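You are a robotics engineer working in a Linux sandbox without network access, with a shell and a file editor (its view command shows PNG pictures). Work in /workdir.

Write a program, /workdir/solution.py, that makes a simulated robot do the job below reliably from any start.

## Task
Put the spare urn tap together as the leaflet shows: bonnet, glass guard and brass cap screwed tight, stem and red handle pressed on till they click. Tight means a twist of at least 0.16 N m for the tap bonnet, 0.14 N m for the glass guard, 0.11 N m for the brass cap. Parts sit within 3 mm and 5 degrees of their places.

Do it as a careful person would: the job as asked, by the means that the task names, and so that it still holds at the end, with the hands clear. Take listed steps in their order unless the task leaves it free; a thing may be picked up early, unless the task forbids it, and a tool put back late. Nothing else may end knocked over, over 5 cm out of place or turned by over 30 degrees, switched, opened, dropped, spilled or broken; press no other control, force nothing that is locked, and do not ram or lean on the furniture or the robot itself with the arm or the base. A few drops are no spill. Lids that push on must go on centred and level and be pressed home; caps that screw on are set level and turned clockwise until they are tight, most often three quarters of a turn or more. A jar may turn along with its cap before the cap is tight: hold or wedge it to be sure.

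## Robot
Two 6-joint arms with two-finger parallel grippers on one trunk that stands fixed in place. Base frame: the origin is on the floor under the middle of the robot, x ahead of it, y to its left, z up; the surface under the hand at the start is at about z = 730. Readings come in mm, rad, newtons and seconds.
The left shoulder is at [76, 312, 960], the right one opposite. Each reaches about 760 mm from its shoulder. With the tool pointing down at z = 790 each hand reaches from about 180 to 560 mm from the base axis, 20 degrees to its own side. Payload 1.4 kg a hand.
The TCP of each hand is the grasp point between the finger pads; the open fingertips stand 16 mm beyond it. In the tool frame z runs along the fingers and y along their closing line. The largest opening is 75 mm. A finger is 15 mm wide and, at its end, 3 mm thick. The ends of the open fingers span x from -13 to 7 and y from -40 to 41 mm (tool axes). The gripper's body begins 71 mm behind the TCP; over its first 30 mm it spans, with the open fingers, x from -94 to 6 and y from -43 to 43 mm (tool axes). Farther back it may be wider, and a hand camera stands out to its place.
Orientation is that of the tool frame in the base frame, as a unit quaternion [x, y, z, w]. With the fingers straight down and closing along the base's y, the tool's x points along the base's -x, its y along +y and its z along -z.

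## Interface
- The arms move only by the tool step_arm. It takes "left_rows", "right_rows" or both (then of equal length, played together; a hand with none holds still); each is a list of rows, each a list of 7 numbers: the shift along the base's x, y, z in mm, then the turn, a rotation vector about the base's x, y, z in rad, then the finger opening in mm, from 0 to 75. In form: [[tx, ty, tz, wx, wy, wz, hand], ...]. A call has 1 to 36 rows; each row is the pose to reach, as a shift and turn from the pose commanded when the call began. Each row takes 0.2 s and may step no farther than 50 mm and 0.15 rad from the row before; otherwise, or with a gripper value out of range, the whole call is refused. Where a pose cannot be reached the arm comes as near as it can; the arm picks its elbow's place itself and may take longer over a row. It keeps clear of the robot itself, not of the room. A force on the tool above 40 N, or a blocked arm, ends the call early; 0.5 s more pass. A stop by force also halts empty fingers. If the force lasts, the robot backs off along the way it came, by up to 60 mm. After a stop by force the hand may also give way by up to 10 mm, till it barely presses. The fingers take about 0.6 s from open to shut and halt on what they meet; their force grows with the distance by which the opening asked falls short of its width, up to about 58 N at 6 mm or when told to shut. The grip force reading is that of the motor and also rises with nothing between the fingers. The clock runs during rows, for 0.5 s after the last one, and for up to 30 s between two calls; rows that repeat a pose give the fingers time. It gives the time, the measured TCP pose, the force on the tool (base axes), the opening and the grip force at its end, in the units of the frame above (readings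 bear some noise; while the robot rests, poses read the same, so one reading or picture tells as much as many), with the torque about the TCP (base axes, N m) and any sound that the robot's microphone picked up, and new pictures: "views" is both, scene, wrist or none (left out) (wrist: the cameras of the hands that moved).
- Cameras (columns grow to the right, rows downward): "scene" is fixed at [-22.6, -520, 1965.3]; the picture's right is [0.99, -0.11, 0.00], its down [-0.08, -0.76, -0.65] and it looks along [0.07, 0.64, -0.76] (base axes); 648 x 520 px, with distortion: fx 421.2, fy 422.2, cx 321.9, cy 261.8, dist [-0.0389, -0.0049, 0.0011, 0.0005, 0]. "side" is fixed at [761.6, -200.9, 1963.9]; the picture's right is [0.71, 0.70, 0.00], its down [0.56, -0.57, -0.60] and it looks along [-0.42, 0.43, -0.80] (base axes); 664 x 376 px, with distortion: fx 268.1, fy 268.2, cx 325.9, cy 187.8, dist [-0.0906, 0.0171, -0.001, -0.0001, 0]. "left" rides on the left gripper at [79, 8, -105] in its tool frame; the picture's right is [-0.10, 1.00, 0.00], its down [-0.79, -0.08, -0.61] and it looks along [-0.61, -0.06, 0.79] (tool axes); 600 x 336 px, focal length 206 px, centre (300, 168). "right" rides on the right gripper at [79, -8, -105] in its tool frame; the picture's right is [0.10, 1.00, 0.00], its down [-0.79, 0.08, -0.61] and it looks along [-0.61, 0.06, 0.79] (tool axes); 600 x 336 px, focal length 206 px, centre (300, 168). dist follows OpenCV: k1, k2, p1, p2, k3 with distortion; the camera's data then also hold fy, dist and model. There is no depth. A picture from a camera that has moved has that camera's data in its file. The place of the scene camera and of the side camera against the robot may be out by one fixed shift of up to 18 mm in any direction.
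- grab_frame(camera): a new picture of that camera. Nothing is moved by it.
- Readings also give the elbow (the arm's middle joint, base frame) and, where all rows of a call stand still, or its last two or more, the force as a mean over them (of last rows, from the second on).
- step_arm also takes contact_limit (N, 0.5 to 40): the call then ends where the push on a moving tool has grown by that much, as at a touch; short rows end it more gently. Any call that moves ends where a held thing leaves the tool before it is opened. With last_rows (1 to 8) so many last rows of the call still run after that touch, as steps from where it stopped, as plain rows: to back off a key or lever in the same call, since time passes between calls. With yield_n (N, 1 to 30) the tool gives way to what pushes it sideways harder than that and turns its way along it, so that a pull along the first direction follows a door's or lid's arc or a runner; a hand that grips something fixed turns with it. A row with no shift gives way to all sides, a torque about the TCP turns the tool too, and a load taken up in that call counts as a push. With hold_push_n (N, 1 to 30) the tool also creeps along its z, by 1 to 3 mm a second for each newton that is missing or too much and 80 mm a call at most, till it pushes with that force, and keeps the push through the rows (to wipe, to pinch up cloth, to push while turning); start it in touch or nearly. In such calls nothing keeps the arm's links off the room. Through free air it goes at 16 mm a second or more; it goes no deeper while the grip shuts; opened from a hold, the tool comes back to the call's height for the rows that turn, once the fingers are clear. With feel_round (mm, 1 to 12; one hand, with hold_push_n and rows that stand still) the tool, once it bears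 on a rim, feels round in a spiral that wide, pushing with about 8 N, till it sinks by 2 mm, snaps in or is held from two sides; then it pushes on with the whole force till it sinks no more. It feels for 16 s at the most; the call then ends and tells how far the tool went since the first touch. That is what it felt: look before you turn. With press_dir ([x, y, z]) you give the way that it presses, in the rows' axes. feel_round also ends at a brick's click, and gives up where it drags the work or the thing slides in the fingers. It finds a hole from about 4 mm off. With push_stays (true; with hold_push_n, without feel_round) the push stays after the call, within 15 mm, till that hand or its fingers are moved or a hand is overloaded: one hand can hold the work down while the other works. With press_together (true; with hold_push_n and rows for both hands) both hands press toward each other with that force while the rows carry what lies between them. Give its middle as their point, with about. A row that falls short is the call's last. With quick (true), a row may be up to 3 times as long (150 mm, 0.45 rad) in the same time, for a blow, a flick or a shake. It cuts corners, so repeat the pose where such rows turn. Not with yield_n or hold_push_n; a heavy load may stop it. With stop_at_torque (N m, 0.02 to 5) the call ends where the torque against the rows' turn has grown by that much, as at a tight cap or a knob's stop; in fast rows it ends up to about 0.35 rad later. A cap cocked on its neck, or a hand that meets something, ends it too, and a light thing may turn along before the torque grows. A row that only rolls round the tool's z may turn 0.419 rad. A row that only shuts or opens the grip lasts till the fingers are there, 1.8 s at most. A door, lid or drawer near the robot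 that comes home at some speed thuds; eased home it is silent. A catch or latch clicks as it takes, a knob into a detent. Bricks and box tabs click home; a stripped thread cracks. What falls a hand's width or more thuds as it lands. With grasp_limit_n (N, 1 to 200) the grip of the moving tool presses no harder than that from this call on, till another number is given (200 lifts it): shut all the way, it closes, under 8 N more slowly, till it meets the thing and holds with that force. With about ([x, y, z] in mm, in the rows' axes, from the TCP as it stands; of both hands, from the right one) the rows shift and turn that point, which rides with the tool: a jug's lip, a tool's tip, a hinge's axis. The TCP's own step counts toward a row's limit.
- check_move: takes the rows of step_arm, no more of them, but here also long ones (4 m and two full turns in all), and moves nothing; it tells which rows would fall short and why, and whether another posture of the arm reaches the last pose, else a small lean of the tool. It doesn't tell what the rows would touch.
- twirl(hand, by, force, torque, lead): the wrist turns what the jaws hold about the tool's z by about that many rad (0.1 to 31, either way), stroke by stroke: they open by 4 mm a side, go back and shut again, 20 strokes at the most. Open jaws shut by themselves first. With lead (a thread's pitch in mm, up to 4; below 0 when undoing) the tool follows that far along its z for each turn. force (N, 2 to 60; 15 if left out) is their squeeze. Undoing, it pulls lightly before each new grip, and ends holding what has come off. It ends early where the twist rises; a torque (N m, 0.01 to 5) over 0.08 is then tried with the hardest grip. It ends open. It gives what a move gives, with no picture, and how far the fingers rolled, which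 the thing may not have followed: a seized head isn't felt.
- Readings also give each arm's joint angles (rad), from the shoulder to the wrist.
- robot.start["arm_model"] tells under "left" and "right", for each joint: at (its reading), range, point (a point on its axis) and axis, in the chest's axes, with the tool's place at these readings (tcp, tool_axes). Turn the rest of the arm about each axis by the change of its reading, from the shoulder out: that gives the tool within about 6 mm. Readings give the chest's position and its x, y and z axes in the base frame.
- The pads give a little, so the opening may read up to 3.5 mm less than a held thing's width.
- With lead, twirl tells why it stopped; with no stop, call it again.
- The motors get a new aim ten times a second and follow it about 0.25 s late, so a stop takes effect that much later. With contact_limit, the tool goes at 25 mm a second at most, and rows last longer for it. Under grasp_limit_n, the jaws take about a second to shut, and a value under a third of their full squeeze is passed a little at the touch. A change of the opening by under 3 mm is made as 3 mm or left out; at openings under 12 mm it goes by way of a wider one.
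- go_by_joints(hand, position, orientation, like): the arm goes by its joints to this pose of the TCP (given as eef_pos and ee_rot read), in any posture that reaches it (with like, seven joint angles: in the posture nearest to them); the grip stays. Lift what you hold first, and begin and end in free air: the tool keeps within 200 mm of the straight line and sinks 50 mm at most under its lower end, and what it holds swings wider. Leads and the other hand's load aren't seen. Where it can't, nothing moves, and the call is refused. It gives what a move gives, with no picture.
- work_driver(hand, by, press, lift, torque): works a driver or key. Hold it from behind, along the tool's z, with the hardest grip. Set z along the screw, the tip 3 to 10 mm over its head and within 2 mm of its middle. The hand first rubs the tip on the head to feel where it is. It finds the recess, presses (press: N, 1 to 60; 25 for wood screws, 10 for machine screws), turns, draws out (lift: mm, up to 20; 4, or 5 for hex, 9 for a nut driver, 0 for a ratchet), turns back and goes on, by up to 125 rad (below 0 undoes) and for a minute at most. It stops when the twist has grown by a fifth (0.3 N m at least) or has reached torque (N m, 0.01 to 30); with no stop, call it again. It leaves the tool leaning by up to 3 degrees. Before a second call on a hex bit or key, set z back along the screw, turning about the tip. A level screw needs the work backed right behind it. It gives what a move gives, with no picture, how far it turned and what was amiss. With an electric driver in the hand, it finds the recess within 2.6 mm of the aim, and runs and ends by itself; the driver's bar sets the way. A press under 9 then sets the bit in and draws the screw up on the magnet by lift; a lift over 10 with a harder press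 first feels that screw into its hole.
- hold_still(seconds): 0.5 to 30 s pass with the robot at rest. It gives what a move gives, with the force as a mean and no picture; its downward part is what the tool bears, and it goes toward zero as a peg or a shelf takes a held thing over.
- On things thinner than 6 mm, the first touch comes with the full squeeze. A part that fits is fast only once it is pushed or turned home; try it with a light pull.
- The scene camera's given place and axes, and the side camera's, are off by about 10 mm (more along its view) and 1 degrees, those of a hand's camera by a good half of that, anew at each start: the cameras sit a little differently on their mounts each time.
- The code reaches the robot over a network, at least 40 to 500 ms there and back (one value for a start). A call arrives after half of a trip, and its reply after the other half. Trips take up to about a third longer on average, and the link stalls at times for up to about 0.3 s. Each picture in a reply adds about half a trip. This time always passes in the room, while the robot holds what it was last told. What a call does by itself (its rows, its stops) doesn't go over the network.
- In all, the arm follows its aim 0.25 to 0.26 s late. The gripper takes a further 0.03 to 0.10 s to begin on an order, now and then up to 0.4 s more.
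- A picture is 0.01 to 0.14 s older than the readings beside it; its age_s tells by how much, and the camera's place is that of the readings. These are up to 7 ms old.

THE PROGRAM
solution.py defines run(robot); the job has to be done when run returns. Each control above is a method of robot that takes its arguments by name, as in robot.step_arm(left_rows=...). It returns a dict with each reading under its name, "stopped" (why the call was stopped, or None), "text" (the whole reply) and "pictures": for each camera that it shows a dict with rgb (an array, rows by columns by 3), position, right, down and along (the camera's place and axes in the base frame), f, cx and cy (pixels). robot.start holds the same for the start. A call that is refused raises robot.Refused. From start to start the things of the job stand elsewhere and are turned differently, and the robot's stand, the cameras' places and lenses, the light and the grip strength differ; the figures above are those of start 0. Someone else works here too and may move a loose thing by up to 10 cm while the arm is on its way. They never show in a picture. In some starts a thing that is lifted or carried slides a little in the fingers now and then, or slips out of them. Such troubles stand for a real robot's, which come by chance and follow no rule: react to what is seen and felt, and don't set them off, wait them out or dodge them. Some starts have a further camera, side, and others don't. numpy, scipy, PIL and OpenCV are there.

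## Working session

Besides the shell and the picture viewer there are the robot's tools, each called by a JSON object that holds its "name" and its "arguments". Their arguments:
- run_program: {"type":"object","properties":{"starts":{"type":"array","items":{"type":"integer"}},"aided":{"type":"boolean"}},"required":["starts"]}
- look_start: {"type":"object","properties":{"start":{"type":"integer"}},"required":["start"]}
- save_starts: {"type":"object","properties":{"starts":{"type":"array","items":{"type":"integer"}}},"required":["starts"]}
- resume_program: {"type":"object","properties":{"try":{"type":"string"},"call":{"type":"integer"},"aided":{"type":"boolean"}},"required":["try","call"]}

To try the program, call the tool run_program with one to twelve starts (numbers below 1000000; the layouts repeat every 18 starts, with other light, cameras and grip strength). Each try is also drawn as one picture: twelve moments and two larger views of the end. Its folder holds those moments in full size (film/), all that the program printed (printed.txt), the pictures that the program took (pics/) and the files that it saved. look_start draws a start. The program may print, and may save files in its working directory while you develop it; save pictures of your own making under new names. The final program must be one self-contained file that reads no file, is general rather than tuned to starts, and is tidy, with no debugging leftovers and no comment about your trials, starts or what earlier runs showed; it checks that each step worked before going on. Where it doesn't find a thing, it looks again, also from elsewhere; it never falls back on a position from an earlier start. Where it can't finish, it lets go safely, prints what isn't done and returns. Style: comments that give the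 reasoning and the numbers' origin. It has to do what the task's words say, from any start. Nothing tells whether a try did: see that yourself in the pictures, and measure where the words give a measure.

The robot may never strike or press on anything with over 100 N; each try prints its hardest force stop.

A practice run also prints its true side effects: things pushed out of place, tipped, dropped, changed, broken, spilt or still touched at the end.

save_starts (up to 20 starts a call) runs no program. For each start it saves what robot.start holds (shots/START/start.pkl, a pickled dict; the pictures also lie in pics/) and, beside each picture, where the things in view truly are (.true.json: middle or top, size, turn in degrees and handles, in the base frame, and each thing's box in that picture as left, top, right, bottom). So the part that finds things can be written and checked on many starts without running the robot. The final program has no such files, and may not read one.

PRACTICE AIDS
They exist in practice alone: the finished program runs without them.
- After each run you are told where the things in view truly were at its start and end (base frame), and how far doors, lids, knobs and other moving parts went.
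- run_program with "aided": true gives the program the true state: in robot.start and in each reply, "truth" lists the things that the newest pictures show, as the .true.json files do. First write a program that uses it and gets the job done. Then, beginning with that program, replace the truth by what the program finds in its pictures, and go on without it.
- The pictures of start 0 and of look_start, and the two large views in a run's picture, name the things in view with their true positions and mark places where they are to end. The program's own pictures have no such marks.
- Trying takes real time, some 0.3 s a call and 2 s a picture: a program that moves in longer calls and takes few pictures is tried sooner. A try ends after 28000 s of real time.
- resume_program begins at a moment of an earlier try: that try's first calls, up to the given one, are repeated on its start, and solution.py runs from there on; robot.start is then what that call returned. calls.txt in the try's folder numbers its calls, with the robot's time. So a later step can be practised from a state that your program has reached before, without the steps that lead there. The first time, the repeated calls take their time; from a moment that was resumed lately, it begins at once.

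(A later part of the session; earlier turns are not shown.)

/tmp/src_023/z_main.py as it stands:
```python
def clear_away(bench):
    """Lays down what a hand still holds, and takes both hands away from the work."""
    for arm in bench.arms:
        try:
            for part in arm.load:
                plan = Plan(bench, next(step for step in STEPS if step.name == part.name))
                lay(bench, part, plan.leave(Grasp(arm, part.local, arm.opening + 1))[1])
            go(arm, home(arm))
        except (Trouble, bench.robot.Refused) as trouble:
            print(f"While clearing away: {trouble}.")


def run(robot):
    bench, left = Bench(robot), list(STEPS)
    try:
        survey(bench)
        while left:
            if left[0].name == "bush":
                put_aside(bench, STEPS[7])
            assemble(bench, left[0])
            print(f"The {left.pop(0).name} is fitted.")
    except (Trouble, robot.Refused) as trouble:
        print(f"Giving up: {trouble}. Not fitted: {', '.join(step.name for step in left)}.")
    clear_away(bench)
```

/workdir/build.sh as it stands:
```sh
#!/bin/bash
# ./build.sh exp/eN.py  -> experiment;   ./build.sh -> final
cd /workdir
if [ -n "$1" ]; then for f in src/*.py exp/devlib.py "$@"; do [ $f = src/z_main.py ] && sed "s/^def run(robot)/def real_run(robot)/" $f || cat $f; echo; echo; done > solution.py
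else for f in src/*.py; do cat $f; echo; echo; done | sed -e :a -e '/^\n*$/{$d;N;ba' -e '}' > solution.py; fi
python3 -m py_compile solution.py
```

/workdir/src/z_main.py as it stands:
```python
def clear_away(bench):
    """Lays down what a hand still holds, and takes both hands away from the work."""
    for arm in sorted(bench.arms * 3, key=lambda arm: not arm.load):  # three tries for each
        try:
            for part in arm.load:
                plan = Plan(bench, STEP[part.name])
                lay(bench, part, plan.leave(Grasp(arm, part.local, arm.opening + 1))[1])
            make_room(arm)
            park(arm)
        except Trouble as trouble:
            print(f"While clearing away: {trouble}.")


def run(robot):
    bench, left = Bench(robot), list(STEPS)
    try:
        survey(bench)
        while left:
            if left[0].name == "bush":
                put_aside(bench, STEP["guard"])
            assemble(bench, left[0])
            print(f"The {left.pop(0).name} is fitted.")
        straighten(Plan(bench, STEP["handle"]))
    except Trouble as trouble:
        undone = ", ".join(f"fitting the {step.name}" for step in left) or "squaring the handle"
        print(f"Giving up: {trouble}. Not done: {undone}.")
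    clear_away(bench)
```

```bash
cd /workdir && cat src/g_bench.py src/j_handle.py
```

```text
# ----------------------------------------------------------------------------------------------
# The bench: looking, and finding things
# ----------------------------------------------------------------------------------------------
def on_table(shift, rotation):
    """The doubt of a thing that can only slide and turn on the table."""
    return spread([shift, shift, 0.2], np.array([0.02, 0.02, rotation]))


def spots(views, material, size, level, count, middle, extent):
    """The poses at which a patch of this colour and size, at this height, suits the views."""
    cell = np.clip(min(size) / 6, 2, 4)
    xs, ys = (np.arange(-e, e, cell) + m for m, e in zip(middle, extent))
    grid = np.stack([*np.meshgrid(xs, ys), np.full((len(ys), len(xs)), level)], -1)
    votes, weights = 0, 0.4 if len(views) > 1 else 1e-3
    for view in views:
        coarse = view.open_to(grid[::2, ::2].reshape(-1, 3)).reshape(len(ys[::2]), -1)
        coarse = cv2.erode(coarse.astype(np.uint8), None)
        weight = np.kron(coarse, np.ones((2, 2)))[:len(ys), :len(xs)] * (
            200 / norm(grid - view.T[:3, 3], axis=2)) ** 2
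        votes = votes + weight * (sample(view.likeness(material), view.project(grid)) - 0.2)
        weights = weights + weight
    half = int(np.hypot(*size) / 2 / cell) + 5
    u, v = np.meshgrid(*[np.arange(-half, half + 1) * cell] * 2)
    yaws = np.arange(0, 180, 180 if size[0] == size[1] else 7.5) * DEG
    scores = []
    for yaw in yaws:
        beyond = np.maximum(abs(u * np.cos(yaw) + v * np.sin(yaw)) - size[0] / 2,
                            abs(v * np.cos(yaw) - u * np.sin(yaw)) - size[1] / 2)
        inside, rim = beyond <= 0, (beyond > 2) & (beyond < 10)
        scores.append(cv2.filter2D(votes / weights, -1, inside / inside.sum() - rim / rim.sum() / 2,
                                   borderType=cv2.BORDER_CONSTANT))
    scores, found = np.array(scores), []
    while len(found) < count and scores.max() > 0.1:
        k, row, column = np.unravel_index(scores.argmax(), scores.shape)
        found.append(pose(grid[row, column], turn(yaws[k] * Z)))
        scores[:, norm(grid - grid[row, column], axis=2) < max(0.6 * size[0], 15)] = 0
    return found


class Bench:
    """The robot and all that is on the table."""

    AREA = (485, 0), (265, 520)  # middle and half size of the table, as far as the hands reach

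    def __init__(self, robot):
        self.robot, self.world = robot, World()
        self.stand = Thing(self.world, "stand", STAND)
        self.boards = [Thing(self.world, "board", shape) for shape in BOARDS]
        self.parts = {name: Thing(self.world, name, shape) for name, shape in PARTS.items()}
        self.leaflet = Thing(self.world, "leaflet", LEAFLET)
        self.things = [self.stand, *self.boards, self.leaflet, *self.parts.values()]
        self.arms = [Arm(self, side) for side in ("left", "right")]
        self.probe = Thing(self.world, "probe", None)
        self.cameras = [Thing(self.world, "view", None) for _ in range(16)]
        self.last_view, self.clicked = None, False
        self.misses = 0  # pictures in a row that should show the stand but don't

    def call(self, control, **arguments):
        try:
            reply = getattr(self.robot, control)(**arguments)
        except self.robot.Refused as refusal:
            raise Trouble(f"the robot refused an order ({refusal})") from refusal
        for arm in self.arms:
            arm.note(reply)
        self.clicked |= "snap" in reply["text"].partition("heard:")[2].partition("\n")[0]
        return reply

    def other(self, arm):
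        return self.arms[arm is self.arms[0]]

    def thing(self, name):
        return self.stand if name == "stand" else self.parts[name]

    def obstacles(self, *but):
        return [thing for thing in self.things
                if thing.known and not isinstance(thing.holder, Arm) and thing not in but]

    def snap(self, arm):
        """A new picture. The filter goes on improving the poses of the last sixteen."""
        view = View(self.robot.grab_frame(camera=arm.side)["pictures"][arm.side], arm.camera.T)
        view.camera = self.cameras.pop(0)
        self.cameras.append(view.camera)
        view.camera.mark(arm.camera)
        view.arm = arm
        other = self.other(arm)
        view.hands = [(arm.shape, inv(arm.camera.local)),
                      (bulk(round(other.opening)), inv(view.T) @ other.T)]
        self.last_view = view
        return self.stage(view)

    def stage(self, view):
        """Brings a view's pose and screens up to date with the estimates."""
        view.T = view.camera.T
        view.screens = [(shape, view.T @ T) for shape, T in view.hands] + [
            (thing.shape, thing.T) for thing in self.things if thing.known]
        return view

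    def sight(self, view, thing, least=0.4, starts=(None,)):
        """Learns from a thing's edges in a view, if they are where they can be."""
        depth = carry(inv(self.stage(view).T), thing.place)[2]
        if not thing.known or depth < 40 or not view.within(
                view.project(thing.place), -view.f * thing.shape.radius / depth / 2):
            return Fit(thing.shape, [], thing.T, np.eye(6), reaches=())
        fit = max((self.world.fit(thing, view, start) for start in starts),
                  key=lambda fit: fit.support)
        fit.good = fit.support >= least and fit.seen >= 0.15
        if fit.good:
            self.world.learn(thing, view.camera, fit, thing.holder is view.arm)
        return fit

    def look(self, arm):
        """A picture, with its pose set right by the stand and the boards in it."""
        view = self.snap(arm)
        for thing in sorted([self.stand, *self.boards], key=lambda t: norm(t.place - arm.place)):
            fit = self.sight(view, thing)
            # In its right place, a fixture has a support of 0.4 or more.
            missed = fit.seen > 0.25 and fit.support < 0.25 and not self.find_fixture(
                view, thing, thing.place[:2], (130, 130))
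            if thing is self.stand and (missed or fit.seen > 0.25):
                self.misses = missed * (self.misses + 1)
        return self.stage(view)

    def calibrate(self, arm):
        """Finds the camera's seat on the hand from the outline of the fingers."""
        view = self.snap(arm)
        fingers = Thing(self.world, "fingers", Shape(finger_solids(arm.opening)))
        fingers.put(arm.T, spread(0.1, 0.02), arm)
        doubt = self.world.doubt(fingers, arm.camera)
        fits = []
        for depth in (-10, 0, 10):  # the seat is least sure along the line of sight
            start = shifted(arm.T, view.T[:3, 2] * depth)
            view.screens = [(Shape([PALM]), start)]
            fits.append(Fit(fingers.shape, [view], arm.T, doubt, start,
                            (20, 14, 10, 7, 5, 3.1, 3.1, 3.1)))
        fit = max(fits, key=lambda f: f.support)
        if fit.support > 0.4:
            self.world.learn(fingers, arm.camera, fit)

    def viewpoint(self, arm, point, distance, azimuth, tilt, roll=0.0, off=18 * DEG, aside=0.0):
        """The tool's pose for seeing a point just beyond the fingertips, which are 33 degrees
        off the tool's z as seen from the camera."""
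        R = facing(azimuth, tilt, roll)
        sight = turn(-off * Y) @ [0, np.sin(aside), np.cos(aside)]
        return pose(point - R @ (distance * sight + arm.camera.local[:3, 3]), R)

    def vantages(self, arm, points, merit, ignored):
        """The tool's poses from which its camera sees these points, best first; merit rates the
        lines of sight."""
        middle, other, things = points.mean(0), self.other(arm), self.obstacles()
        bodies = other.body(other.T)
        tools = np.array([
            self.viewpoint(arm, middle, distance, arm.azimuth(middle) + azimuth * DEG, tilt * DEG,
                           aside=aside * DEG) for distance, azimuth, tilt, aside in
            product((150, 180, 220, 280), range(-75, 76, 15), range(-15, 70, 12), (-35, 0, 35))])
        sights = middle - (tools @ arm.camera.local)[:, :3, 3]
        scores = merit(sights / norm(sights, axis=1)[:, None]) / norm(sights, axis=1)
        scores *= ramp(arm.chain.room(arm.chain.solve(tools)), 0.1, 0.3)
        probe, checked = copy(self.last_view), set()
        while scores.max() > 0:
            k = scores.argmax()
            T = tools[k]
            if k in checked:
                scores[k] = 0
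                yield T
            elif arm.apart(T, bodies) < 30 or arm.clearance(T, arm.opening, things) < 20:
                scores[k] = 0
            else:
                probe.T = T @ arm.camera.local
                probe.screens = [(arm.shape, T), (bulk(round(other.opening)), other.T)] + [
                    (thing.shape, thing.T) for thing in things if thing not in ignored]
                scores[k] *= probe.open_to(points).mean() ** 2
                checked.add(k)

    def find_fixture(self, view, thing, middle, extent):
        """Seeks the stand or a board near its last place and by its plate's colour, and learns
        from the best fit. Returns whether it was found."""
        material, corners = thing.shape.solids[0]
        size, top = np.ptp(corners, axis=0)[:2], corners[:, 2].max()
        # The stand may face any way; the boards lie with their pegs as seen from the robot.
        guesses = [thing.T] * thing.known + [
            pose([*spot[:2, 3], TABLE], turn((wrap(heading(spot[:3, 0]), np.pi) + more) * Z))
            for spot in spots([view], material, size, TABLE + top, 1, middle, extent)
            for more in np.arange(4 if thing is self.stand else 1) * np.pi / 2]
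        best, least = None, 0.45
        for guess in guesses:
            self.probe.put(guess, on_table(0, 0))
            lean = self.world.doubt(self.probe, view.camera) * np.c_[[0, 0, 1, 1, 1, 0]]
            fit = Fit(thing.shape, [view], guess, np.c_[on_table(8, 4), lean],
                      reaches=(17, 12, 9, 7, 5, 4, 3, 2, 1.5, 1.5))
            if fit.support > least and fit.seen > 0.3:
                best, least = fit, fit.support
        if best is not None:
            thing.put(pose([*best.T[:2, 3], TABLE], turn(heading(best.T[:3, 0]) * Z)),
                      on_table(40, 10))
            self.world.learn(thing, view.camera, best)
            self.stage(view)
        return best is not None

    def find_leaflet(self, views):
        """The leaflet's drawings could be taken for parts, so it has to be known. It stands at the
        back, and its foot shows as white paper over a dark line."""
        xs, ys = np.arange(600, 860, 1.5), np.arange(-150, 750, 6.0)
        grid, votes, weights = box(xs, ys, (TABLE,)), 0, 0.5
        for view in map(self.stage, views):
            paper, line = (sample(view.tones[0], view.project(grid + shift)[:, None])[:, 0]
                           for shift in ((2, 0, 4), (-1, 0, 0)))
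            shown = view.open_to(grid)
            votes, weights = votes + shown * (ramp(paper - line, 0, 0.2) - 0.2), weights + shown
        votes = (votes / weights).reshape(len(xs), -1).astype(np.float32)
        columns, rows = np.meshgrid(np.arange(len(ys)), np.arange(len(xs)))
        best = 0.25  # the foot scores about 0.6
        for slope in np.arange(-0.5, 0.5, 0.006):
            lines = sample(votes, np.dstack([columns, rows - slope * (ys - ys.mean()) / 1.5]))
            scores = cv2.blur(lines, (round(420 / 6 / np.hypot(1, slope)), 1))
            if scores.max() > best:
                best, (row, column) = scores.max(), np.unravel_index(scores.argmax(), scores.shape)
                foot = xs[row] - slope * (ys[column] - ys.mean()), ys[column], TABLE
                self.leaflet.put(pose(foot, turn(np.arctan(slope) * Z)), on_table(3, 1))

    def mind_stand(self):
        if self.misses > 1:
            raise Trouble("the stand is not where it was")

    def ground(self, point):
        """The height of what a part at this point would rest on."""
        for fixture in [self.stand, *self.boards]:
            corners = fixture.shape.solids[0][1]
            if fixture.known and (abs(carry(inv(fixture.T), point)) < corners.max(0))[:2].all():
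                return TABLE + corners[:, 2].max() + 0.2
        return TABLE

    def lose(self, part):
        """Gives up what is known of a part, but that it may have fallen from there."""
        part.leads = [np.r_[part.place[:2], self.ground(part.place) + 10]]
        part.local, part.holder, part.known = part.T, None, False

    def guesses(self, part, views, middle, extent, count):
        """Poses in which a part may stand or lie, going by the colours in some views."""
        shape, material = part.shape, part.shape.materials[0]
        length, width = np.ptp(shape.corners[:, 2]), np.ptp(shape.corners[:, 0])
        slim = 2 * np.median(norm(shape.skin[:, :2], axis=1))
        squat = bool(length < 2.2 * width)
        ways = []
        for T in spots(views, material, (slim, slim) if squat else (length, slim),
                       TABLE + 6 + width / 2, count, middle, extent):
            yaws = np.arange(0, 360, 30) if squat else np.array([0, 180, -20, 200])
            lying = [T[:3, :3] @ turn(yaw * Z) for yaw in yaws * DEG]
            # The handle lies on its wide face, across which its x runs.
            ways += [(T, R @ turn(np.pi / 2 * Y) @ turn(np.pi / 2 * Z), width) for R in lying]
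        for T in spots(views, material, (slim, slim), TABLE + 6 + length / 2,
                       count if squat else 2, middle, extent):
            leans = [turn(20 * DEG * turn(a * Z) @ X) for a in np.arange(0, 360, 90) * DEG]
            ways += [(T, R, length) for R in [np.eye(3), turn(np.pi * X)] + leans * squat]
        poses = [pose([*T[:2, 3], self.ground(T[:3, 3]) + tall / 2], R) for T, R, tall in ways]
        return [T for T in poses if T[0, 3] < self.AREA[0][0] + self.AREA[1][0] and all(
            thing.shape.distance(carry(inv(thing.T), T[None, :3, 3]))[0] > 0
            for thing in self.obstacles(part))]

    def search(self, part, views, middle=AREA[0], extent=AREA[1], count=3):
        """Fits of a loose part in some views, best first."""
        part.known, was_known = False, part.known
        for view in views:
            self.stage(view)

        def fit(guess, start, fine=True):
            near = sorted((view for view in views if view.open_to(guess[None, :3, 3])[0]),
                          key=lambda view: norm(view.T[:3, 3] - guess[:3, 3]))[:2 + fine]
            reaches = (10,) * bool(part.shape.radius > 25) + (
                (6, 4, 3, 2, 2, 1.5, 1.5) if fine else (7, 5, 3))
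            # A thing's turn about its own axis hardly shows, so that is left as guessed.
            found = Fit(part.shape, near, guess, spread(4, np.array([12, 12, 1]), guess[:3, :3]),
                        start, reaches, 150 if fine else 70, play=1.0)
            found.guess = guess
            return found

        def rests(T):
            corners = carry(T, part.shape.hull)
            return (TABLE - 4 < corners[:, 2].min() < self.ground(T[:3, 3]) + 12
                    and LEAFLET.distance(carry(inv(self.leaflet.T), corners)).min() > 4)

        def best(fits, count):
            kept = []
            for found in sorted(fits, key=lambda found: -found.support):
                if found.seen > 0.4 and rests(found.T) and not any(
                        norm(found.T[:3, 3] - other.T[:3, 3]) < 2
                        and angle(found.T[:3, 2], other.T[:3, 2]) < 10 * DEG for other in kept):
                    kept.append(found)
            return kept[:count]

        guesses = self.guesses(part, views, middle, extent, count) + [part.T] * was_known
        rough = best([fit(guess, guess, fine=False) for guess in guesses], 5)
        # The ends may have been mixed up, or the fit may hang on an edge beside the true one.
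        fits = best([fit(f.guess, f.T) for f in rough]
                    + [fit(f.T @ FLIP, f.T @ FLIP) for f in rough[:2]]
                    + [fit(f.guess, shifted(f.T, up * Z)) for f in rough[:2] for up in (5, -5)], 8)
        fits += [fit(T, shifted(T, along * T[:3, 2])) for f in fits[:1] for T in (f.T, f.T @ FLIP)
                 for along in np.array([-0.12, 0, 0.12]) * part.shape.radius]
        part.known = was_known
        return best(fits, 8)
# ----------------------------------------------------------------------------------------------
# Taking and laying down parts
# ----------------------------------------------------------------------------------------------
def slack(arm, shift, rotation):
    """The doubt of a part between the pads, which leave it free only in their own plane."""
    return spread([shift, 0.1, shift], rotation * np.array([0.15, 1, 0.15]), arm.T[:3, :3])


def see_held(bench, view, part):
    """Fits a held part, also as it would be if it had swung between the pads."""
    tool = part.holder.T
    starts = [turned_about(part.T, tool[:3, 3] + 10 * tool[:3, 2], turn(a * DEG * tool[:3, 1]))
              for a in (0, -9, 9)]
    return bench.sight(view, part, 0.6 * plainness(part), starts)


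def clasp(part, grasp, squeeze):
    """Shuts the fingers on a part."""
    arm = grasp.arm
    arm.grip(0, squeeze)
    if not grasp.least < arm.opening < grasp.width + 2.5:
        arm.failures.append((arm.T, 1.5))
        let_go(arm)
        raise Trouble(f"the fingers missed the {part.name}")


def let_go(arm):
    """Opens the hand and draws it back."""
    for part in arm.load:
        part.put(part.T, spread(1, 2))
    arm.grip(arm.opening + 9)
    arm.slide(backed(arm.T), step=10)


def reach_for(bench, part, grasp, T):
    """Brings the open fingers round a part, looking again and again, as it may be moved."""
    arm, planned, loose = grasp.arm, part.T, part.holder is None

    def goal(share):
        R = swing(planned[:3, 2], part.T[:3, 2]) @ T[:3, :3]
        return backed(pose(part.place - R @ grasp.held[:3, 3], R), share)

    def seen():
        part.loosen(spread(0.5, 1) if loose else spread(0.1, 0.3))
        view = bench.look(arm)
        if not loose:
            bench.mind_stand()
        if bench.sight(view, part, 0.55 * plainness(part)).good or not loose:
            return True
        # It may have rolled; and with no fixture in sight, the hand may be a centimetre off.
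        part.loosen(spread([5, 5, 2], 3))
        starts = [shifted(part.T, shift) for shift in box((-9, 0, 9), (-9, 0, 9), (0,))]
        return bench.sight(view, part, 0.8 * plainness(part), starts).good

    go(arm, goal(1), grasp.opening)
    there = seen()
    if there:
        arm.slide(goal(0.45), step=10)
        there = seen()
    if not there:
        arm.slide(goal(1), step=10)
        raise Trouble(f"the {part.name} is not where it was")
    arm.glide(goal(0.12), step=5)
    seen()
    # A thin part that lies is held best with the fingertips right down on what it lies on.
    deeper = 2 * (abs(part.T[2, 2]) < 0.7 and grasp.width < 18)
    if not arm.glide(shifted(goal(0), -deeper * Z), step=2.5):
        arm.relax()  # pressing would drag the board along


def take(bench, part, grasp, T, squeeze):
    """Picks a part up, with the tool at T."""
    arm = grasp.arm
    part.missed.append(part.place)
    reach_for(bench, part, grasp, T)
    clasp(part, grasp, squeeze)
    part.missed, part.leads = [], []
    held = inv(arm.T) @ part.T  # the pads square it up and centre it
    square = [0, 1, 0] if abs(held[1, 2]) > 0.9 else [1, 0, 1]
    held[:3, :3] = swing(held[:3, 2], held[:3, 2] * square) @ held[:3, :3]
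    held[1, 3] = 0
    part.put(arm.T @ held, slack(arm, 1, 3), arm)
    arm.slide(shifted(arm.T, 35 * Z), step=8)
    inspect(bench, part)


def inspect(bench, part):
    """Looks at how the part sits in the hand."""
    part.loosen(slack(part.holder, 1, 3))
    see_held(bench, bench.look(part.holder), part)


def lay(bench, part, T):
    """Sets the part down on the table."""
    arm = part.holder
    go(arm, shifted(T, 20 * Z))
    inspect(bench, part)
    above = carry(part.T, part.shape.corners)[:, 2].min() - TABLE
    if not arm.glide(shifted(arm.T, -(above + 1.5) * Z), step=4):
        arm.relax()
    let_go(arm)
```

```bash
cd /workdir && cat src/h_plan.py src/k_fit.py
```

```text
# ----------------------------------------------------------------------------------------------
# The steps of the leaflet, and the choice of how to hold each part
# ----------------------------------------------------------------------------------------------
class Step:
    """How one part is fitted. Heights are in mm above the table.

    neck is the axis that it goes on, and home the height of its middle once it is fitted. gates
    are the tight places on its way down, as (what it meets, that thing's point, the height on
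    the part's own axis that meets it). grips are the heights on its axis where it can be held,
    each with a cost. finish is "drop", "click" or "screw"."""

    def __init__(self, name, neck, home, gates, grips, squeeze, finish, tight=0.0):
        self.name, self.neck, self.home, self.gates = name, neck, home, gates
        self.grips, self.squeeze, self.finish, self.tight = grips, squeeze, finish, tight


STEPS = [
    Step("seat", TAP_NECK, 80, [("stand", TAP_NECK, -10)], {9: 0, 6: 0.5, -2: 2}, 12, "drop"),
    Step("stem", TAP_NECK, 105, [("seat", 14.1 * Z, -28.1)],
         {1: 0, 10: 0, 20: 0.3, -9: 0.3}, 40, "click"),
    Step("spring", TAP_NECK, 105, [("stem", 28.1 * Z, -7.9)], {4: 0, 6: 0.3}, 10, "drop"),
    Step("bonnet", TAP_NECK, 98, [("stem", 28.1 * Z, 15), ("stand", TAP_NECK, -19.9)],
         {-7: 0, 17: 1}, 25, "screw", 0.16),
    Step("handle", TAP_NECK, 147, [("stem", 28.1 * Z, -27.9)], {5: 0, 16: 0.3, -5: 0.3}, 40,
         "click"),
    Step("bush", GLASS_NECK, 91, [("stand", GLASS_NECK, -6.8)], {6: 0, -2: 2}, 10, "drop"),
    Step("tube", GLASS_NECK, 132, [("bush", 6.8 * Z, -45)], {15: 0, 30: 0.2, 0: 0.3}, 15, "drop"),
    Step("guard", GLASS_NECK, 130, [("tube", 45 * Z, -48.3), ("stand", GLASS_NECK, -48.3)],
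         {5: 0, 20: 0.3, 33: 0.8}, 35, "screw", 0.14),
    Step("cap", GLASS_NECK, 176, [("guard", 48.3 * Z, -8)], {3: 0, -2: 2}, 25, "screw", 0.11)]
STEP = {step.name: step for step in STEPS}
HOMES = {"stand": 0, **{step.name: step.home for step in STEPS}}
SPINS = np.array([pose(axes=turn(a * Z)) for a in np.arange(0, 360, 10) * DEG])
LEANS = np.array([pose(axes=facing(azimuth * DEG, tilt * DEG))
                  for azimuth in range(-90, 91, 45) for tilt in range(-45, 55, 5)])
FREE_PLACES = np.array([(300, y, TABLE) for y in (0, 170, -170, 300, -300)])  # before the boards
REGRASP = 3.0  # the cost of setting a part down and taking it anew


def backed(T, share=1.0):
    """A pose on the way by which the fingers come to a part and leave it: back and up."""
    T = T.copy()
    T[..., :3, 3] += share * (30 * Z - 20 * T[..., :3, 2])
    return T


class Grasp:
    """A way to hold a part. held is the part's pose in the tool's frame, but for its spin."""

    def __init__(self, arm, held, width, cost=0.0):
        self.arm, self.held, self.width, self.cost = arm, held, width, cost
        self.opening = width + 8
        # Pads and rubber give, and a part that is met at a slant turns.
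        self.least = 0.7 * width - 1 if abs(held[1, 2]) < 0.2 else 4

    @classmethod
    def all(cls, arms, step):
        """The pads close across the part's axis, whose lower end leans from the fingers' way
        toward the camera. The deeper the part lies between the pads, the safer it is."""
        skin, grasps = PARTS[step.name].skin, []
        for height, cost in step.grips.items():
            for spin in SPINS[:10:9] if step.name == "handle" else SPINS[:1]:
                width = np.ptp(skin[abs(skin[:, 2] - height) < 5] @ spin[1, :3])
                hand = bulk(round(width))
                for lean, depth in product(np.arange(-172.5, 180, 7.5), (8, 11, 13.5)):
                    held = pose((-1.5, 0, depth), turn((lean + 180) * DEG * Y)) @ pose(
                        -height * Z) @ spin
                    # A wider section must stay clear, even if the grip is 2 mm off. A grasp whose
                    # pads may then just catch on one is a last resort.
                    points = carry(held, np.r_[skin - 2 * Z, skin + 2 * Z])
                    wider = points[abs(points[:, 1]) > width / 2 + 1]
                    wider[:, 1] = round(width) / 2 + 1
                    risk = (depth - 8) / 8 + 4 * (hand.distance(wider) < 0).any()
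                    if hand.distance(points).min() > -1:
                        grasps += [cls(arm, held, width, cost + risk) for arm in arms]
        return grasps

    @classmethod
    def askew(cls, arms, shape):
        """Grasps that meet a part at a slant or on its ends, to fetch it where no other fits."""
        grasps = []
        for lean, skew in product(np.arange(-177, 180, 4), range(-75, 91, 15)):
            held = pose((-1.5, 0, 13), turn(skew * DEG * Z) @ turn(lean * DEG * Y))
            points = carry(held, shape.skin)
            points = points[(abs(points[:, 0] + 4) < 12) & (points[:, 2] < 17)]
            width = 2 * abs(points[:, 1]).max()
            if width < 62 and bulk(round(width)).distance(carry(held, shape.skin)).min() > -1:
                cost = 4 * abs(np.sin(2 * skew * DEG))
                grasps += [cls(arm, held, width, cost) for arm in arms]
        return grasps

    def tools(self, P, spins=SPINS):
        """The tool's poses with the part at P (one pose or a stack), for each spin."""
        return P[..., None, :, :] @ spins @ inv(self.held)

    def strain(self, tools):
        """The cost of tool poses by the joints, the table and the robot itself alone."""
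        chain = self.arm.chain
        q = chain.solve(tools)
        room = chain.room(q)
        corners = bulk(round(self.opening)).hull @ tools[..., :3, :3].swapaxes(-1, -2)
        corners += tools[..., None, :3, 3]
        low = np.minimum(corners[..., 2].min(-1) - TABLE, off_beam(corners) - 10)
        apart = norm(tools[..., :2, 3] - self.arm.bench.other(self.arm).home[:2, 3], axis=-1)
        cost = 0.2 / np.maximum(room, 0.01) + 0.5 * q[..., 4] ** 2 + 0.1 * q[..., 5] ** 2
        return np.where((room > 0.08) & (low > 0.5) & (apart > 180), cost, np.inf)

    def crowding(self, T, things):
        """The cost of the hand's nearness to things, at T and on its way there, of a joint's
        nearness to its end once the errors of the readings are allowed for, and of earlier
        failures in poses like it."""
        if self.arm.apart(backed(T), self.arm.bench.other(self.arm).parked) < 20:
            return np.inf
        cost = 20 * max(0, 0.05 - self.arm.room(T))
        for at in (T, backed(T, 0.3), backed(T)):
            for thing in things:
                gap = self.arm.clearance(at, self.opening, [thing], floor=0)
                if thing.shape in BOARDS:  # the fingertips may come close to what a part lies on
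                    gap = min(gap + 3.5, 2 + self.arm.clearance(
                        at, self.opening, [thing], floor=0, above=TABLE + BOARD_TOP + 2))
                if thing.holder is not None and norm((thing.place - T[:3, 3])[:2]) > 35:
                    gap -= 6  # the other neck's parts are near the hand's top, which strays more
                if gap < (-4 if thing.name in PARTS and thing.holder is None else 2):
                    return np.inf
                cost = max(cost, max(0, 6 - gap) ** 2 / 8)
        for failed, weight in self.arm.failures:
            off = twist_to(T, failed)
            cost += weight * (norm(off[:3]) < 130 and norm(off[3:]) < 25 * DEG)
        return cost

    def best(self, poses, things, spins=SPINS, limit=np.inf):
        """The cheapest spin for holding the part at all these poses: its cost, and the tool's
        pose at the last of them."""
        tools = self.tools(np.array(poses), spins)
        strain = self.strain(np.concatenate([tools, backed(tools[-1:])])).max(0)
        best = np.inf, None
        for k in np.argsort(strain):
            if strain[k] >= min(limit, best[0]):
                break
            cost = strain[k] + self.crowding(tools[-1, k], things)
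            if cost < best[0]:
                best = cost, tools[-1, k]
        return best


class Plan:
    """How a part gets from where it lies to its place: in one grasp, or by way of the table.

    The necks are far out, so the hand must lean forward there by 30 degrees or more. A part that
    can't be taken in such a grasp is first laid on the free table, turned to suit."""

    def __init__(self, bench, step):
        self.bench, self.step, self.part = bench, step, bench.parts[step.name]
        self.things = bench.obstacles(self.part)
        self.grasps = Grasp.all(bench.arms, step)
        self.spins = SPINS[::18] if step.name == "handle" else SPINS
        gaps = np.min([thing.shape.distance(carry(inv(thing.T), FREE_PLACES))
                       for thing in self.things], axis=0)
        self.places = FREE_PLACES[gaps >= min(60, gaps.max())]
        self.rests = self.free_rests()
        own = np.array([grasp.cost for grasp in self.grasps])[:, None]
        self.rest_costs = np.array([grasp.strain(grasp.tools(self.rests, self.spins)).min(1)
                                    for grasp in self.grasps]) + own
        self.final = np.array([self.fitting(grasp)[0] for grasp in self.grasps])
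        self.to_go = self.final
        for _ in range(3):
            self.worth = REGRASP + (self.rest_costs + self.to_go[:, None]).min(0)
            self.to_go = np.minimum(self.final, (self.rest_costs + self.worth).min(1))

    def free_rests(self):
        """Poses in which the part can be left on the free table in front of the boards."""
        corners = self.part.shape.corners
        ways = [turn(a * Z) @ turn(np.pi / 2 * Y) @ turn(np.pi / 2 * Z)
                for a in np.arange(0, 360, 30) * DEG]
        if np.ptp(corners[:, 2]) < 1.5 * np.ptp(corners[:, 0]):
            ways.append(np.eye(3))
        return np.array([pose(place - (corners @ R[2]).min() * Z, R) for R in ways
                         for place in self.places])

    def at_height(self, height):
        return self.bench.stand.T @ pose([*self.step.neck[:2], height])

    def lowest(self, grasp):
        """The height of the part's middle when it is home or the fingers are on the neck."""
        if self.step.finish == "screw":  # it goes over its neck
            return self.step.home
        tips = carry(inv(grasp.held), gripper(round(grasp.width)).corners)
        tips = tips[norm(tips[:, :2], axis=1) < 30]
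        return max(self.step.home, self.step.neck[2] + 2 - tips[:, 2].min())

    def fitting(self, grasp):
        """The cost of fitting the part in this grasp, and the tool's pose at the end of it."""
        lean = angle(-grasp.held[:3, 2], Z)
        if lean > 100 * DEG or abs(grasp.held[1, 2]) > 0.5:
            return np.inf, None
        thing, point, meets = self.step.gates[-1]
        depth = HOMES[thing] + point[2] - meets - self.lowest(grasp)
        if depth < 2:  # it would be let go before it is in
            return np.inf, None
        thing, point, _ = self.step.gates[0]
        top = HOMES[thing] + point[2] - self.part.shape.corners[:, 2].min()
        cost, T = grasp.best([self.at_height(top + 20), self.at_height(self.lowest(grasp))],
                             self.things, self.spins)
        return cost + lean ** 2 + 2 / depth, T

    def take(self, to_lay=False):
        """The grasp to take the part in, and the tool's pose for it."""
        best = self.cheapest(
            self.grasps, (self.rest_costs + self.worth).min(1) if to_lay else self.to_go)
        if best[1] is None:
            grasps = self.grasps + Grasp.askew(self.bench.arms, self.part.shape)
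            best = self.cheapest(grasps, np.array([self.tip_out(grasp)[0] for grasp in grasps]))
        if best[1] is None:
            raise Trouble(f"no hand can take the {self.part.name} where it lies")
        return best[1:]

    def cheapest(self, grasps, to_go):
        """The least cost of taking the part and going on, with that grasp and the tool's pose."""
        poses = np.array([shifted(self.part.T, 35 * Z), self.part.T])
        bounds = to_go + [grasp.cost + grasp.strain(grasp.tools(poses, self.spins)).max(0).min()
                          for grasp in grasps]
        best = np.inf, None, None
        for k in np.argsort(bounds):
            if bounds[k] >= best[0]:
                break
            grasp, rest = grasps[k], to_go[k] + grasps[k].cost
            cost, T = grasp.best(poses, self.things, self.spins, best[0] - rest)
            if cost + rest < best[0]:
                best = cost + rest, grasp, T
        return best

    def leave(self, grasp):
        """The cost of going on by way of the table, and the tool's pose for setting down."""
        best = np.inf, None
        for k in np.argsort(self.worth):
            cost, T = grasp.best([self.rests[k]], self.things, self.spins, best[0] - self.worth[k])
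            if cost + self.worth[k] < best[0]:
                best = cost + self.worth[k], T
        return best if best[1] is not None else (30.0, self.tip_out(grasp)[1])

    def tip_out(self, grasp):
        """The cost, and the tool's pose, of letting the part topple onto the table if it can't be
        laid flat in this grasp. It should fall little, and not end upside down."""
        tools = np.array([pose(place, turn(grasp.arm.azimuth(place) * Z)) for place in self.places])
        tools = (tools[:, None] @ LEANS).reshape(-1, 4, 4)
        corners = np.vstack([bulk(round(grasp.opening)).hull,
                             carry(grasp.held, self.part.shape.hull)])
        tools[:, 2, 3] += 1 - (tools[:, 2, :3] @ corners.T).min(1)
        parts = tools @ grasp.held
        costs = grasp.strain(tools) + (parts[:, 2, 3] - TABLE) / 3 + 40 * np.maximum(
            0, -parts[:, 2, 2] - 0.15)
        return costs.min(), tools[costs.argmin()]

    def upright(self, P):
        """The grasps from above or from the side of the part as it stands at P, and the tool's
        poses and their strain for each spin."""
        for grasp in self.grasps:
            if grasp.held[2, 2] < -0.2:
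                tools = grasp.tools(P, self.spins)
                yield grasp, tools, grasp.strain(np.array([tools, backed(tools)])).max(0)

    def pushing(self):
        """The grasp, and the tool's pose, in which a push strains the soft wrist least."""
        # The pads square the handle up best by its flat faces, hence the cost of the width.
        choices = [(grasp.cost + cost + grasp.width / 5
                    + grasp.arm.chain.leverage(T, self.part.place) / 20, grasp, T)
                   for grasp, tools, strain in self.upright(self.part.T)
                   for T, cost in zip(tools, strain) if cost < np.inf]
        best = np.inf, None, None
        for cost, grasp, T in sorted(choices, key=lambda choice: choice[0]):
            if cost < best[0]:
                best = min(best, (cost + grasp.crowding(T, self.things), grasp, T),
                           key=lambda choice: choice[0])
        if best[1] is None:
            raise Trouble(f"no hand can press on the {self.part.name}")
        return best[1:]

    def turning(self):
        """The grasp that allows the longest stroke, and the tool's poses along it, clockwise."""
        def longest(costs):
            runs = [list(takewhile(lambda k: costs[k] < 4, range(first, first - 12, -1)))
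                    for first in range(len(costs))]
            run = min(runs, key=lambda run: sum(costs[k] / 6 - 1 for k in run))
            return sum(costs[k] / 6 - 1 for k in run), run

        choices = [(longest(strain)[0] + 2 * grasp.cost, grasp, tools, strain)
                   for grasp, tools, strain in self.upright(self.at_height(self.step.home - 2))]
        best = 0, None, []
        for bound, grasp, tools, strain in sorted(choices, key=lambda choice: choice[0])[:40]:
            if bound < best[0] - 0.5:
                cost, run = longest([cost + grasp.crowding(T, self.things) if cost < 4 else cost
                                     for T, cost in zip(tools, strain)])
                best = min(best, (cost + 2 * grasp.cost, grasp, tools[run]),
                           key=lambda choice: choice[0])
        if len(best[2]) < 3:
            raise Trouble(f"no hand can turn the {self.part.name}")
        return best[1:]
# ----------------------------------------------------------------------------------------------
# Fitting a part
# ----------------------------------------------------------------------------------------------
# Tries, in mm along and across the own camera's line of sight, along which it judges worst. The
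# tightest gate, the bush's, takes a part from about half a millimetre off.
PECKS = [(0, 0), (0, 0), (0.9, 0), (-0.9, 0), (0, 0.9), (0, -0.9), (1.8, 0), (-1.8, 0), (0, 1.7),
         (0, -1.7), (2.8, 0), (-2.8, 0)]
PITCH, THREAD = 2.0, 6.0  # mm that the threads lead in a turn, and in all


class Stuck(Trouble):
    """A part does not go on in the way that it is held."""


class Fitting:
    """Brings a part that is in the hand down onto its neck, with both hands' cameras watching."""

    def __init__(self, plan, grasp, T):
        self.plan, self.bench, self.step, self.part = plan, plan.bench, plan.step, plan.part
        self.grasp, self.arm, self.axes = grasp, grasp.arm, T[:3, :3]
        self.observer = None

    @property
    def height(self):
        return self.part.place[2] - self.bench.stand.place[2]

    def gate(self, number):
        """A gate's place, and the height of the part's middle as it gets there."""
        name, point, meets = self.step.gates[number]
        place = carry(self.bench.thing(name).T, point)
        return place, place[2] - self.bench.stand.place[2] - meets

    def tool(self, height, over):
        """The tool's pose with the part upright at this height, over that point."""
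        held = self.part.local
        R = swing(self.axes @ held[:3, 2], self.bench.stand.T[:3, 2]) @ self.axes
        return pose([*over[:2], self.bench.stand.place[2] + height] - R @ held[:3, 3], R)

    def post_observer(self, place):
        """The hand's own camera can't tell distance well; the other one looks from the side."""
        bench, other = self.bench, self.bench.other(self.arm)
        own = unit((place - self.arm.camera.place) * [1, 1, 0])
        points = place + lathe([(-3, 8), (10, 8), (20, 8)], sides=4)

        def merit(sights):
            return abs(np.cross(own, sights)[:, 2]) * np.exp(-((sights[:, 2] + 0.45) / 0.5) ** 2)

        other.grip(0)
        if go_to_see(other, points, merit, [bench.thing(gate[0]) for gate in self.step.gates]):
            self.observer = other

    def watch(self, shift=0.5):
        """Looks with both cameras; the part may have slid by shift between the pads."""
        bench, part = self.bench, self.part
        part.loosen(slack(self.arm, shift, 2 * shift))
        for arm in filter(None, (self.observer, self.arm)):
            view = bench.look(arm)
            for name, _, _ in self.step.gates:
                if name in PARTS:
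                    bench.sight(view, bench.parts[name], 0.7 * plainness(bench.parts[name]))
            see_held(bench, view, part)
        bench.mind_stand()

    def above(self, gap):
        """The tool's pose with the part's lower end this high over the first gate."""
        place, _ = self.gate(0)
        top = place[2] - self.bench.stand.place[2] - self.part.shape.corners[:, 2].min()
        return self.tool(top + gap, place)

    def approach(self):
        go(self.arm, self.above(20))
        inspect(self.bench, self.part)
        self.arm.slide(self.above(10))
        self.post_observer(self.gate(0)[0])
        self.watch(2)

    def descend(self, place, meets, until):
        """Goes down through a gate. A few newtons slide a part into the chamfer; much more than
        half the squeeze would turn it between the pads."""
        arm, push = self.arm, min(6, 0.45 * self.step.squeeze)
        if arm.glide(self.tool(meets + 1, place)):
            arm.settle(self.tool(self.height, place))
        if arm.sink(self.tool(max(until, meets - 3), place), 2, push):
            arm.sink(shifted(arm.T, (until - self.height) * Z), 3, push)
        arm.relax()

    def enter(self, number, rest, beyond):
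        """Passes a gate, after which the part is to come to rest at that height; it is pushed a
        little beyond. If it comes to stand on the rim, it is lifted and tried a little beside."""
        arm = self.arm
        for along, across in PECKS:
            place, meets = self.gate(number)
            arm.glide(self.tool(meets + 3, place), touch=np.inf if self.height < meets else TOUCH)
            self.watch()
            place, meets = self.gate(number)
            sight = unit((place - arm.camera.place) * [1, 1, 0])
            self.descend(place + along * sight + across * np.cross(Z, sight), meets, rest - beyond)
            self.watch()
            if self.height < meets - min(5, 0.6 * (meets - rest)) and norm(
                    (self.part.place - self.gate(number)[0])[:2]) < 3:
                return
        raise Stuck(f"the {self.part.name} does not go into its place")

    def release(self):
        """Lets go; the part is then upright on its neck, and only its height is unsure."""
        bench, part = self.bench, self.part
        part.put(self.plan.at_height(self.height), spread([0.3, 0.3, 2], 1), bench.stand)
        let_go(self.arm)

    def run(self):
        """Takes the part through all its gates, and leaves it there."""
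        self.approach()
        last, finish = len(self.step.gates) - 1, self.step.finish
        try:
            for number in range(last):
                self.enter(number, self.gate(number + 1)[1] + 4, 0)
            self.enter(last, self.plan.lowest(self.grasp) + THREAD * (finish == "screw"),
                       {"drop": 0, "click": 2, "screw": THREAD}[finish])
        except Trouble:
            if self.part.holder is None:  # it has slipped out, maybe into its place
                self.release()
            else:  # it is drawn straight up and off
                rise = max(0, self.above(20)[2, 3] - self.arm.place[2])
                self.arm.glide(shifted(self.arm.T, rise * Z), step=5, touch=np.inf)
            raise
        self.release()
```

```bash
cd /workdir && cat src/i_find.py
```

```text
# ----------------------------------------------------------------------------------------------
# Finding the stand and the parts
# ----------------------------------------------------------------------------------------------
def park(arm):
    if norm(twist_to(arm.T, arm.home)[:3]) > 40:
        arm.travel(arm.home)


def make_room(arm):
    """Sends the other arm home, unless it holds a part."""
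    other = arm.bench.other(arm)
    if not other.load:
        try:
            park(other)
        except Blocked:
            park(arm)
            park(other)


def go(arm, T, opening=None):
    make_room(arm)
    arm.travel(T, opening)


def go_to_see(arm, points, merit, ignored):
    """Takes the hand's camera to where it sees these points well; False if it can't."""
    make_room(arm)
    for T in islice(arm.bench.vantages(arm, points, merit, ignored), 0, 20, 4):
        with suppress(Blocked):
            arm.travel(T)
            return True
    return False


def peek(arm, point, distance, azimuth, tilt):
    """A look at a point, from farther off or leaning more than asked where that is needed."""
    bench = arm.bench
    tools = (bench.viewpoint(arm, np.array(point), distance + back, azimuth * DEG,
                             (tilt + more) * DEG)
             for back in range(0, 100, 15) for more in range(0, 45, 5))
    for T in tools:
        if arm.room(T) > 0.1 and arm.clearance(T, arm.opening, bench.obstacles()) > 25:
            go(arm, T)
            break
    return bench.look(arm)


def survey(bench):
    """Finds the fixtures, and then the parts, in a round of pictures by each hand."""
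    for arm in bench.arms:
        arm.play(arm.sweep(arm.aim, arm.home))
        for opening in (75, 20):
            arm.grip(opening)
            bench.calibrate(arm)
        arm.grip(0)
    for arm, board in zip(bench.arms, bench.boards):
        for x, y in ((540, 110), (540, 240), (480, 20), (600, 180)):
            if not (board.known and bench.stand.known):
                view = peek(arm, (x, arm.sign * y, TABLE), 400, -arm.sign * 15, 15)
                if not board.known:
                    bench.find_fixture(view, board, (480, arm.sign * 220), (230, 280))
                if not bench.stand.known:
                    bench.find_fixture(view, bench.stand, *bench.AREA)
        if not (board.known and bench.stand.known):
            raise Trouble("the stand or a board is not in sight")
        arm.travel(arm.home)
    # The tube stands tall in its cup, and is hard to see from afar.
    bench.parts["tube"].put(bench.boards[1].T @ pose(TUBE_CUP + 45 * Z), spread(1, 2))
    views = sum((tour(arm, board) for arm, board in zip(bench.arms, bench.boards)), [])
    bench.find_leaflet(views[:len(views) // 2])
    # What is easy to tell goes first, so that it isn't taken for something else.
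    for name in ("handle", "bush", "cap", "bonnet", "seat", "stem", "guard", "tube", "spring"):
        part = bench.parts[name]
        fits = scan(bench, part, views)
        part.leads = [fit.T[:3, 3] for fit in fits]
        if fits and fits[0].support > 0.3 and not part.known:
            part.put(fits[0].T, spread(2, 5))


def find_stand(bench):
    """Seeks the stand from high up, after it has moved."""
    for arm in sorted(bench.arms, key=lambda arm: len(arm.load)):
        for distance, azimuth, tilt in ((400, 15, 15), (300, 35, 15)):
            view = peek(arm, bench.stand.place, distance, -arm.sign * azimuth, tilt)
            if not bench.misses or bench.find_fixture(view, bench.stand, *bench.AREA):
                bench.misses = 0
                return
    raise Trouble("the stand is not in sight")


def scan(bench, part, views):
    """Fits of a part anywhere on the table. Much looks like chrome, so more spots are tried."""
    return bench.search(part, views, count=7 if part.shape.materials == ["chrome"] else 3)


def tour(arm, board):
    """Pictures of a board, of the table around it and of the stand's near side."""
    side, stand = arm.sign, arm.bench.stand
    views = [peek(arm, board.place + [x, side * y, 0], 230, side * azimuth, 5 + x / 5)
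             for x, y, azimuth in ((60, 50, 20), (-60, 50, 15), (-60, -50, -15), (60, -50, -15),
                                   (0, 0, 0))]
    views.append(peek(arm, stand.place + 20 * Z, 300, -side * 35, 15))
    views.append(peek(arm, stand.place + 40 * Z, 240, -side * 50, 40))
    arm.travel(arm.home)
    return views


def close_look(bench, part, middle, earlier, axis=None):
    """A picture of a place from near by: on a line of sight well apart from earlier ones, or
    else along an axis. A list of it, which is empty if no hand can get there."""
    reach = min(part.shape.radius, 25)
    points = middle + box((-reach, reach), (-reach, reach), (5,))

    def merit(sights):
        steep = np.exp(-((sights[:, 2] + 0.75) / 0.3) ** 2)  # some 50 degrees down
        apart = np.prod([ramp(1 - sights @ unit(middle - view.T[:3, 3]), -0.02, 0.35)
                         for view in earlier], axis=0)
        return steep * apart if axis is None else (sights @ axis) ** 4 * apart ** 0.3

    for arm in sorted(bench.arms, key=lambda arm: norm(arm.chain.base - middle)):
        if go_to_see(arm, points, merit, [part]):
            return [bench.look(arm)]
    return []


def plainness(part):
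    """The share of a part's outline that shows as edges in near views, at the least. Glass and
    mirroring metal show little of theirs, but a spring's is all small streaks."""
    return {"tube": 0.12, "guard": 0.28, "seat": 0.33, "stem": 0.38}.get(part.name, 0.44)


def identify(bench, part, views, middle):
    """Puts the part where near views show it. Returns by how much that pose beats the best one
    with the ends the other way round, or None if the views don't show the part."""
    fits = bench.search(part, views, middle[:2], (40, 40))
    if not fits or fits[0].support < plainness(part):
        return None
    if part.name in ("spring", "tube"):  # their two ends are alike
        T, lead = fits[0].T @ (FLIP if fits[0].T[2, 2] < 0 else np.eye(4)), np.inf
    else:
        fits = [fit for fit in fits if fit.support > 0.55 * fits[0].support]
        costs = -2 * np.array([fit.support for fit in fits])
        for view in views:
            poses = [fit.poses.get(view, fit.T) for fit in fits]
            costs += misfits(part.shape, poses, view)
            if part.name == "seat":
                costs += [hole_misfit(part.shape, T, view) for T in poses]
        T = fits[np.argmin(costs)].T
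        reversed_ = np.array([fit.T[:3, 2] @ T[:3, 2] < 0 for fit in fits])
        lead = costs[reversed_].min(initial=np.inf) - costs.min()
    part.put(T, spread(2, 5))
    for view in views:
        bench.sight(view, part, 0.6 * plainness(part))
    return lead


def among(place, places):
    return sum(norm(place - other) < 20 for other in places)


def follow(bench, part, leads, shunned=()):
    """Looks closely at one place after another, and around each, till the part is found."""
    tried = []
    while leads and len(tried) < 5:
        middle, views = leads.pop(0), []
        if among(middle, tried) or among(middle, shunned):
            continue
        tried.append(middle)
        for _ in range(2):
            views += close_look(bench, part, middle, views)
        if not views:
            continue
        lead = identify(bench, part, views, middle)
        for _ in range(2):
            if lead is not None and lead < 1:  # too close to call: look at one of its ends
                views += close_look(bench, part, part.place, views, part.T[:3, 2])
                lead = identify(bench, part, views, middle)
        if lead is not None and not among(part.place, shunned):
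            return True
        part.known = False
        leads = [fit.T[:3, 3] for fit in bench.search(part, views, middle[:2], (150, 150), 5)[:1]
                 if fit.support > 0.7 * plainness(part)] + leads
    return False


def locate(bench, part):
    """Makes sure of where a loose part is and which way round; if need be, by a new search of
    each half of the table. What a hand has twice reached for in vain may be something else, so
    it comes last."""
    leads = [part.place] * part.known + part.leads
    last = leads[0][1] if leads else 0
    shunned = [place for place in part.missed if among(place, part.missed) > 1]
    if follow(bench, part, leads, shunned):
        return
    for arm, board in sorted(zip(bench.arms, bench.boards), key=lambda pair: -pair[0].sign * last):
        views = tour(arm, board) + [
            peek(arm, (x, arm.sign * y, TABLE), 250, arm.sign * azimuth, tilt)
            for x, y, azimuth, tilt in ((560, 420, 10, 10), (330, 380, 0, 0), (320, 200, -25, 0),
                                        (340, 20, -50, 0), (630, 60, -25, 25))]
        if follow(bench, part, [fit.T[:3, 3] for fit in scan(bench, part, views)], shunned):
            return
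    part.missed.clear()
    if not follow(bench, part, shunned):
        raise Trouble(f"the {part.name} is not in sight")
```

```bash
cd /workdir && ./build.sh && cp solution.py final_v2.py && wc -l solution.py && awk 'length>100' solution.py | wc -l && grep -n "open(\|pickle\|truth" solution.py
```

```text
2423 solution.py
0
```

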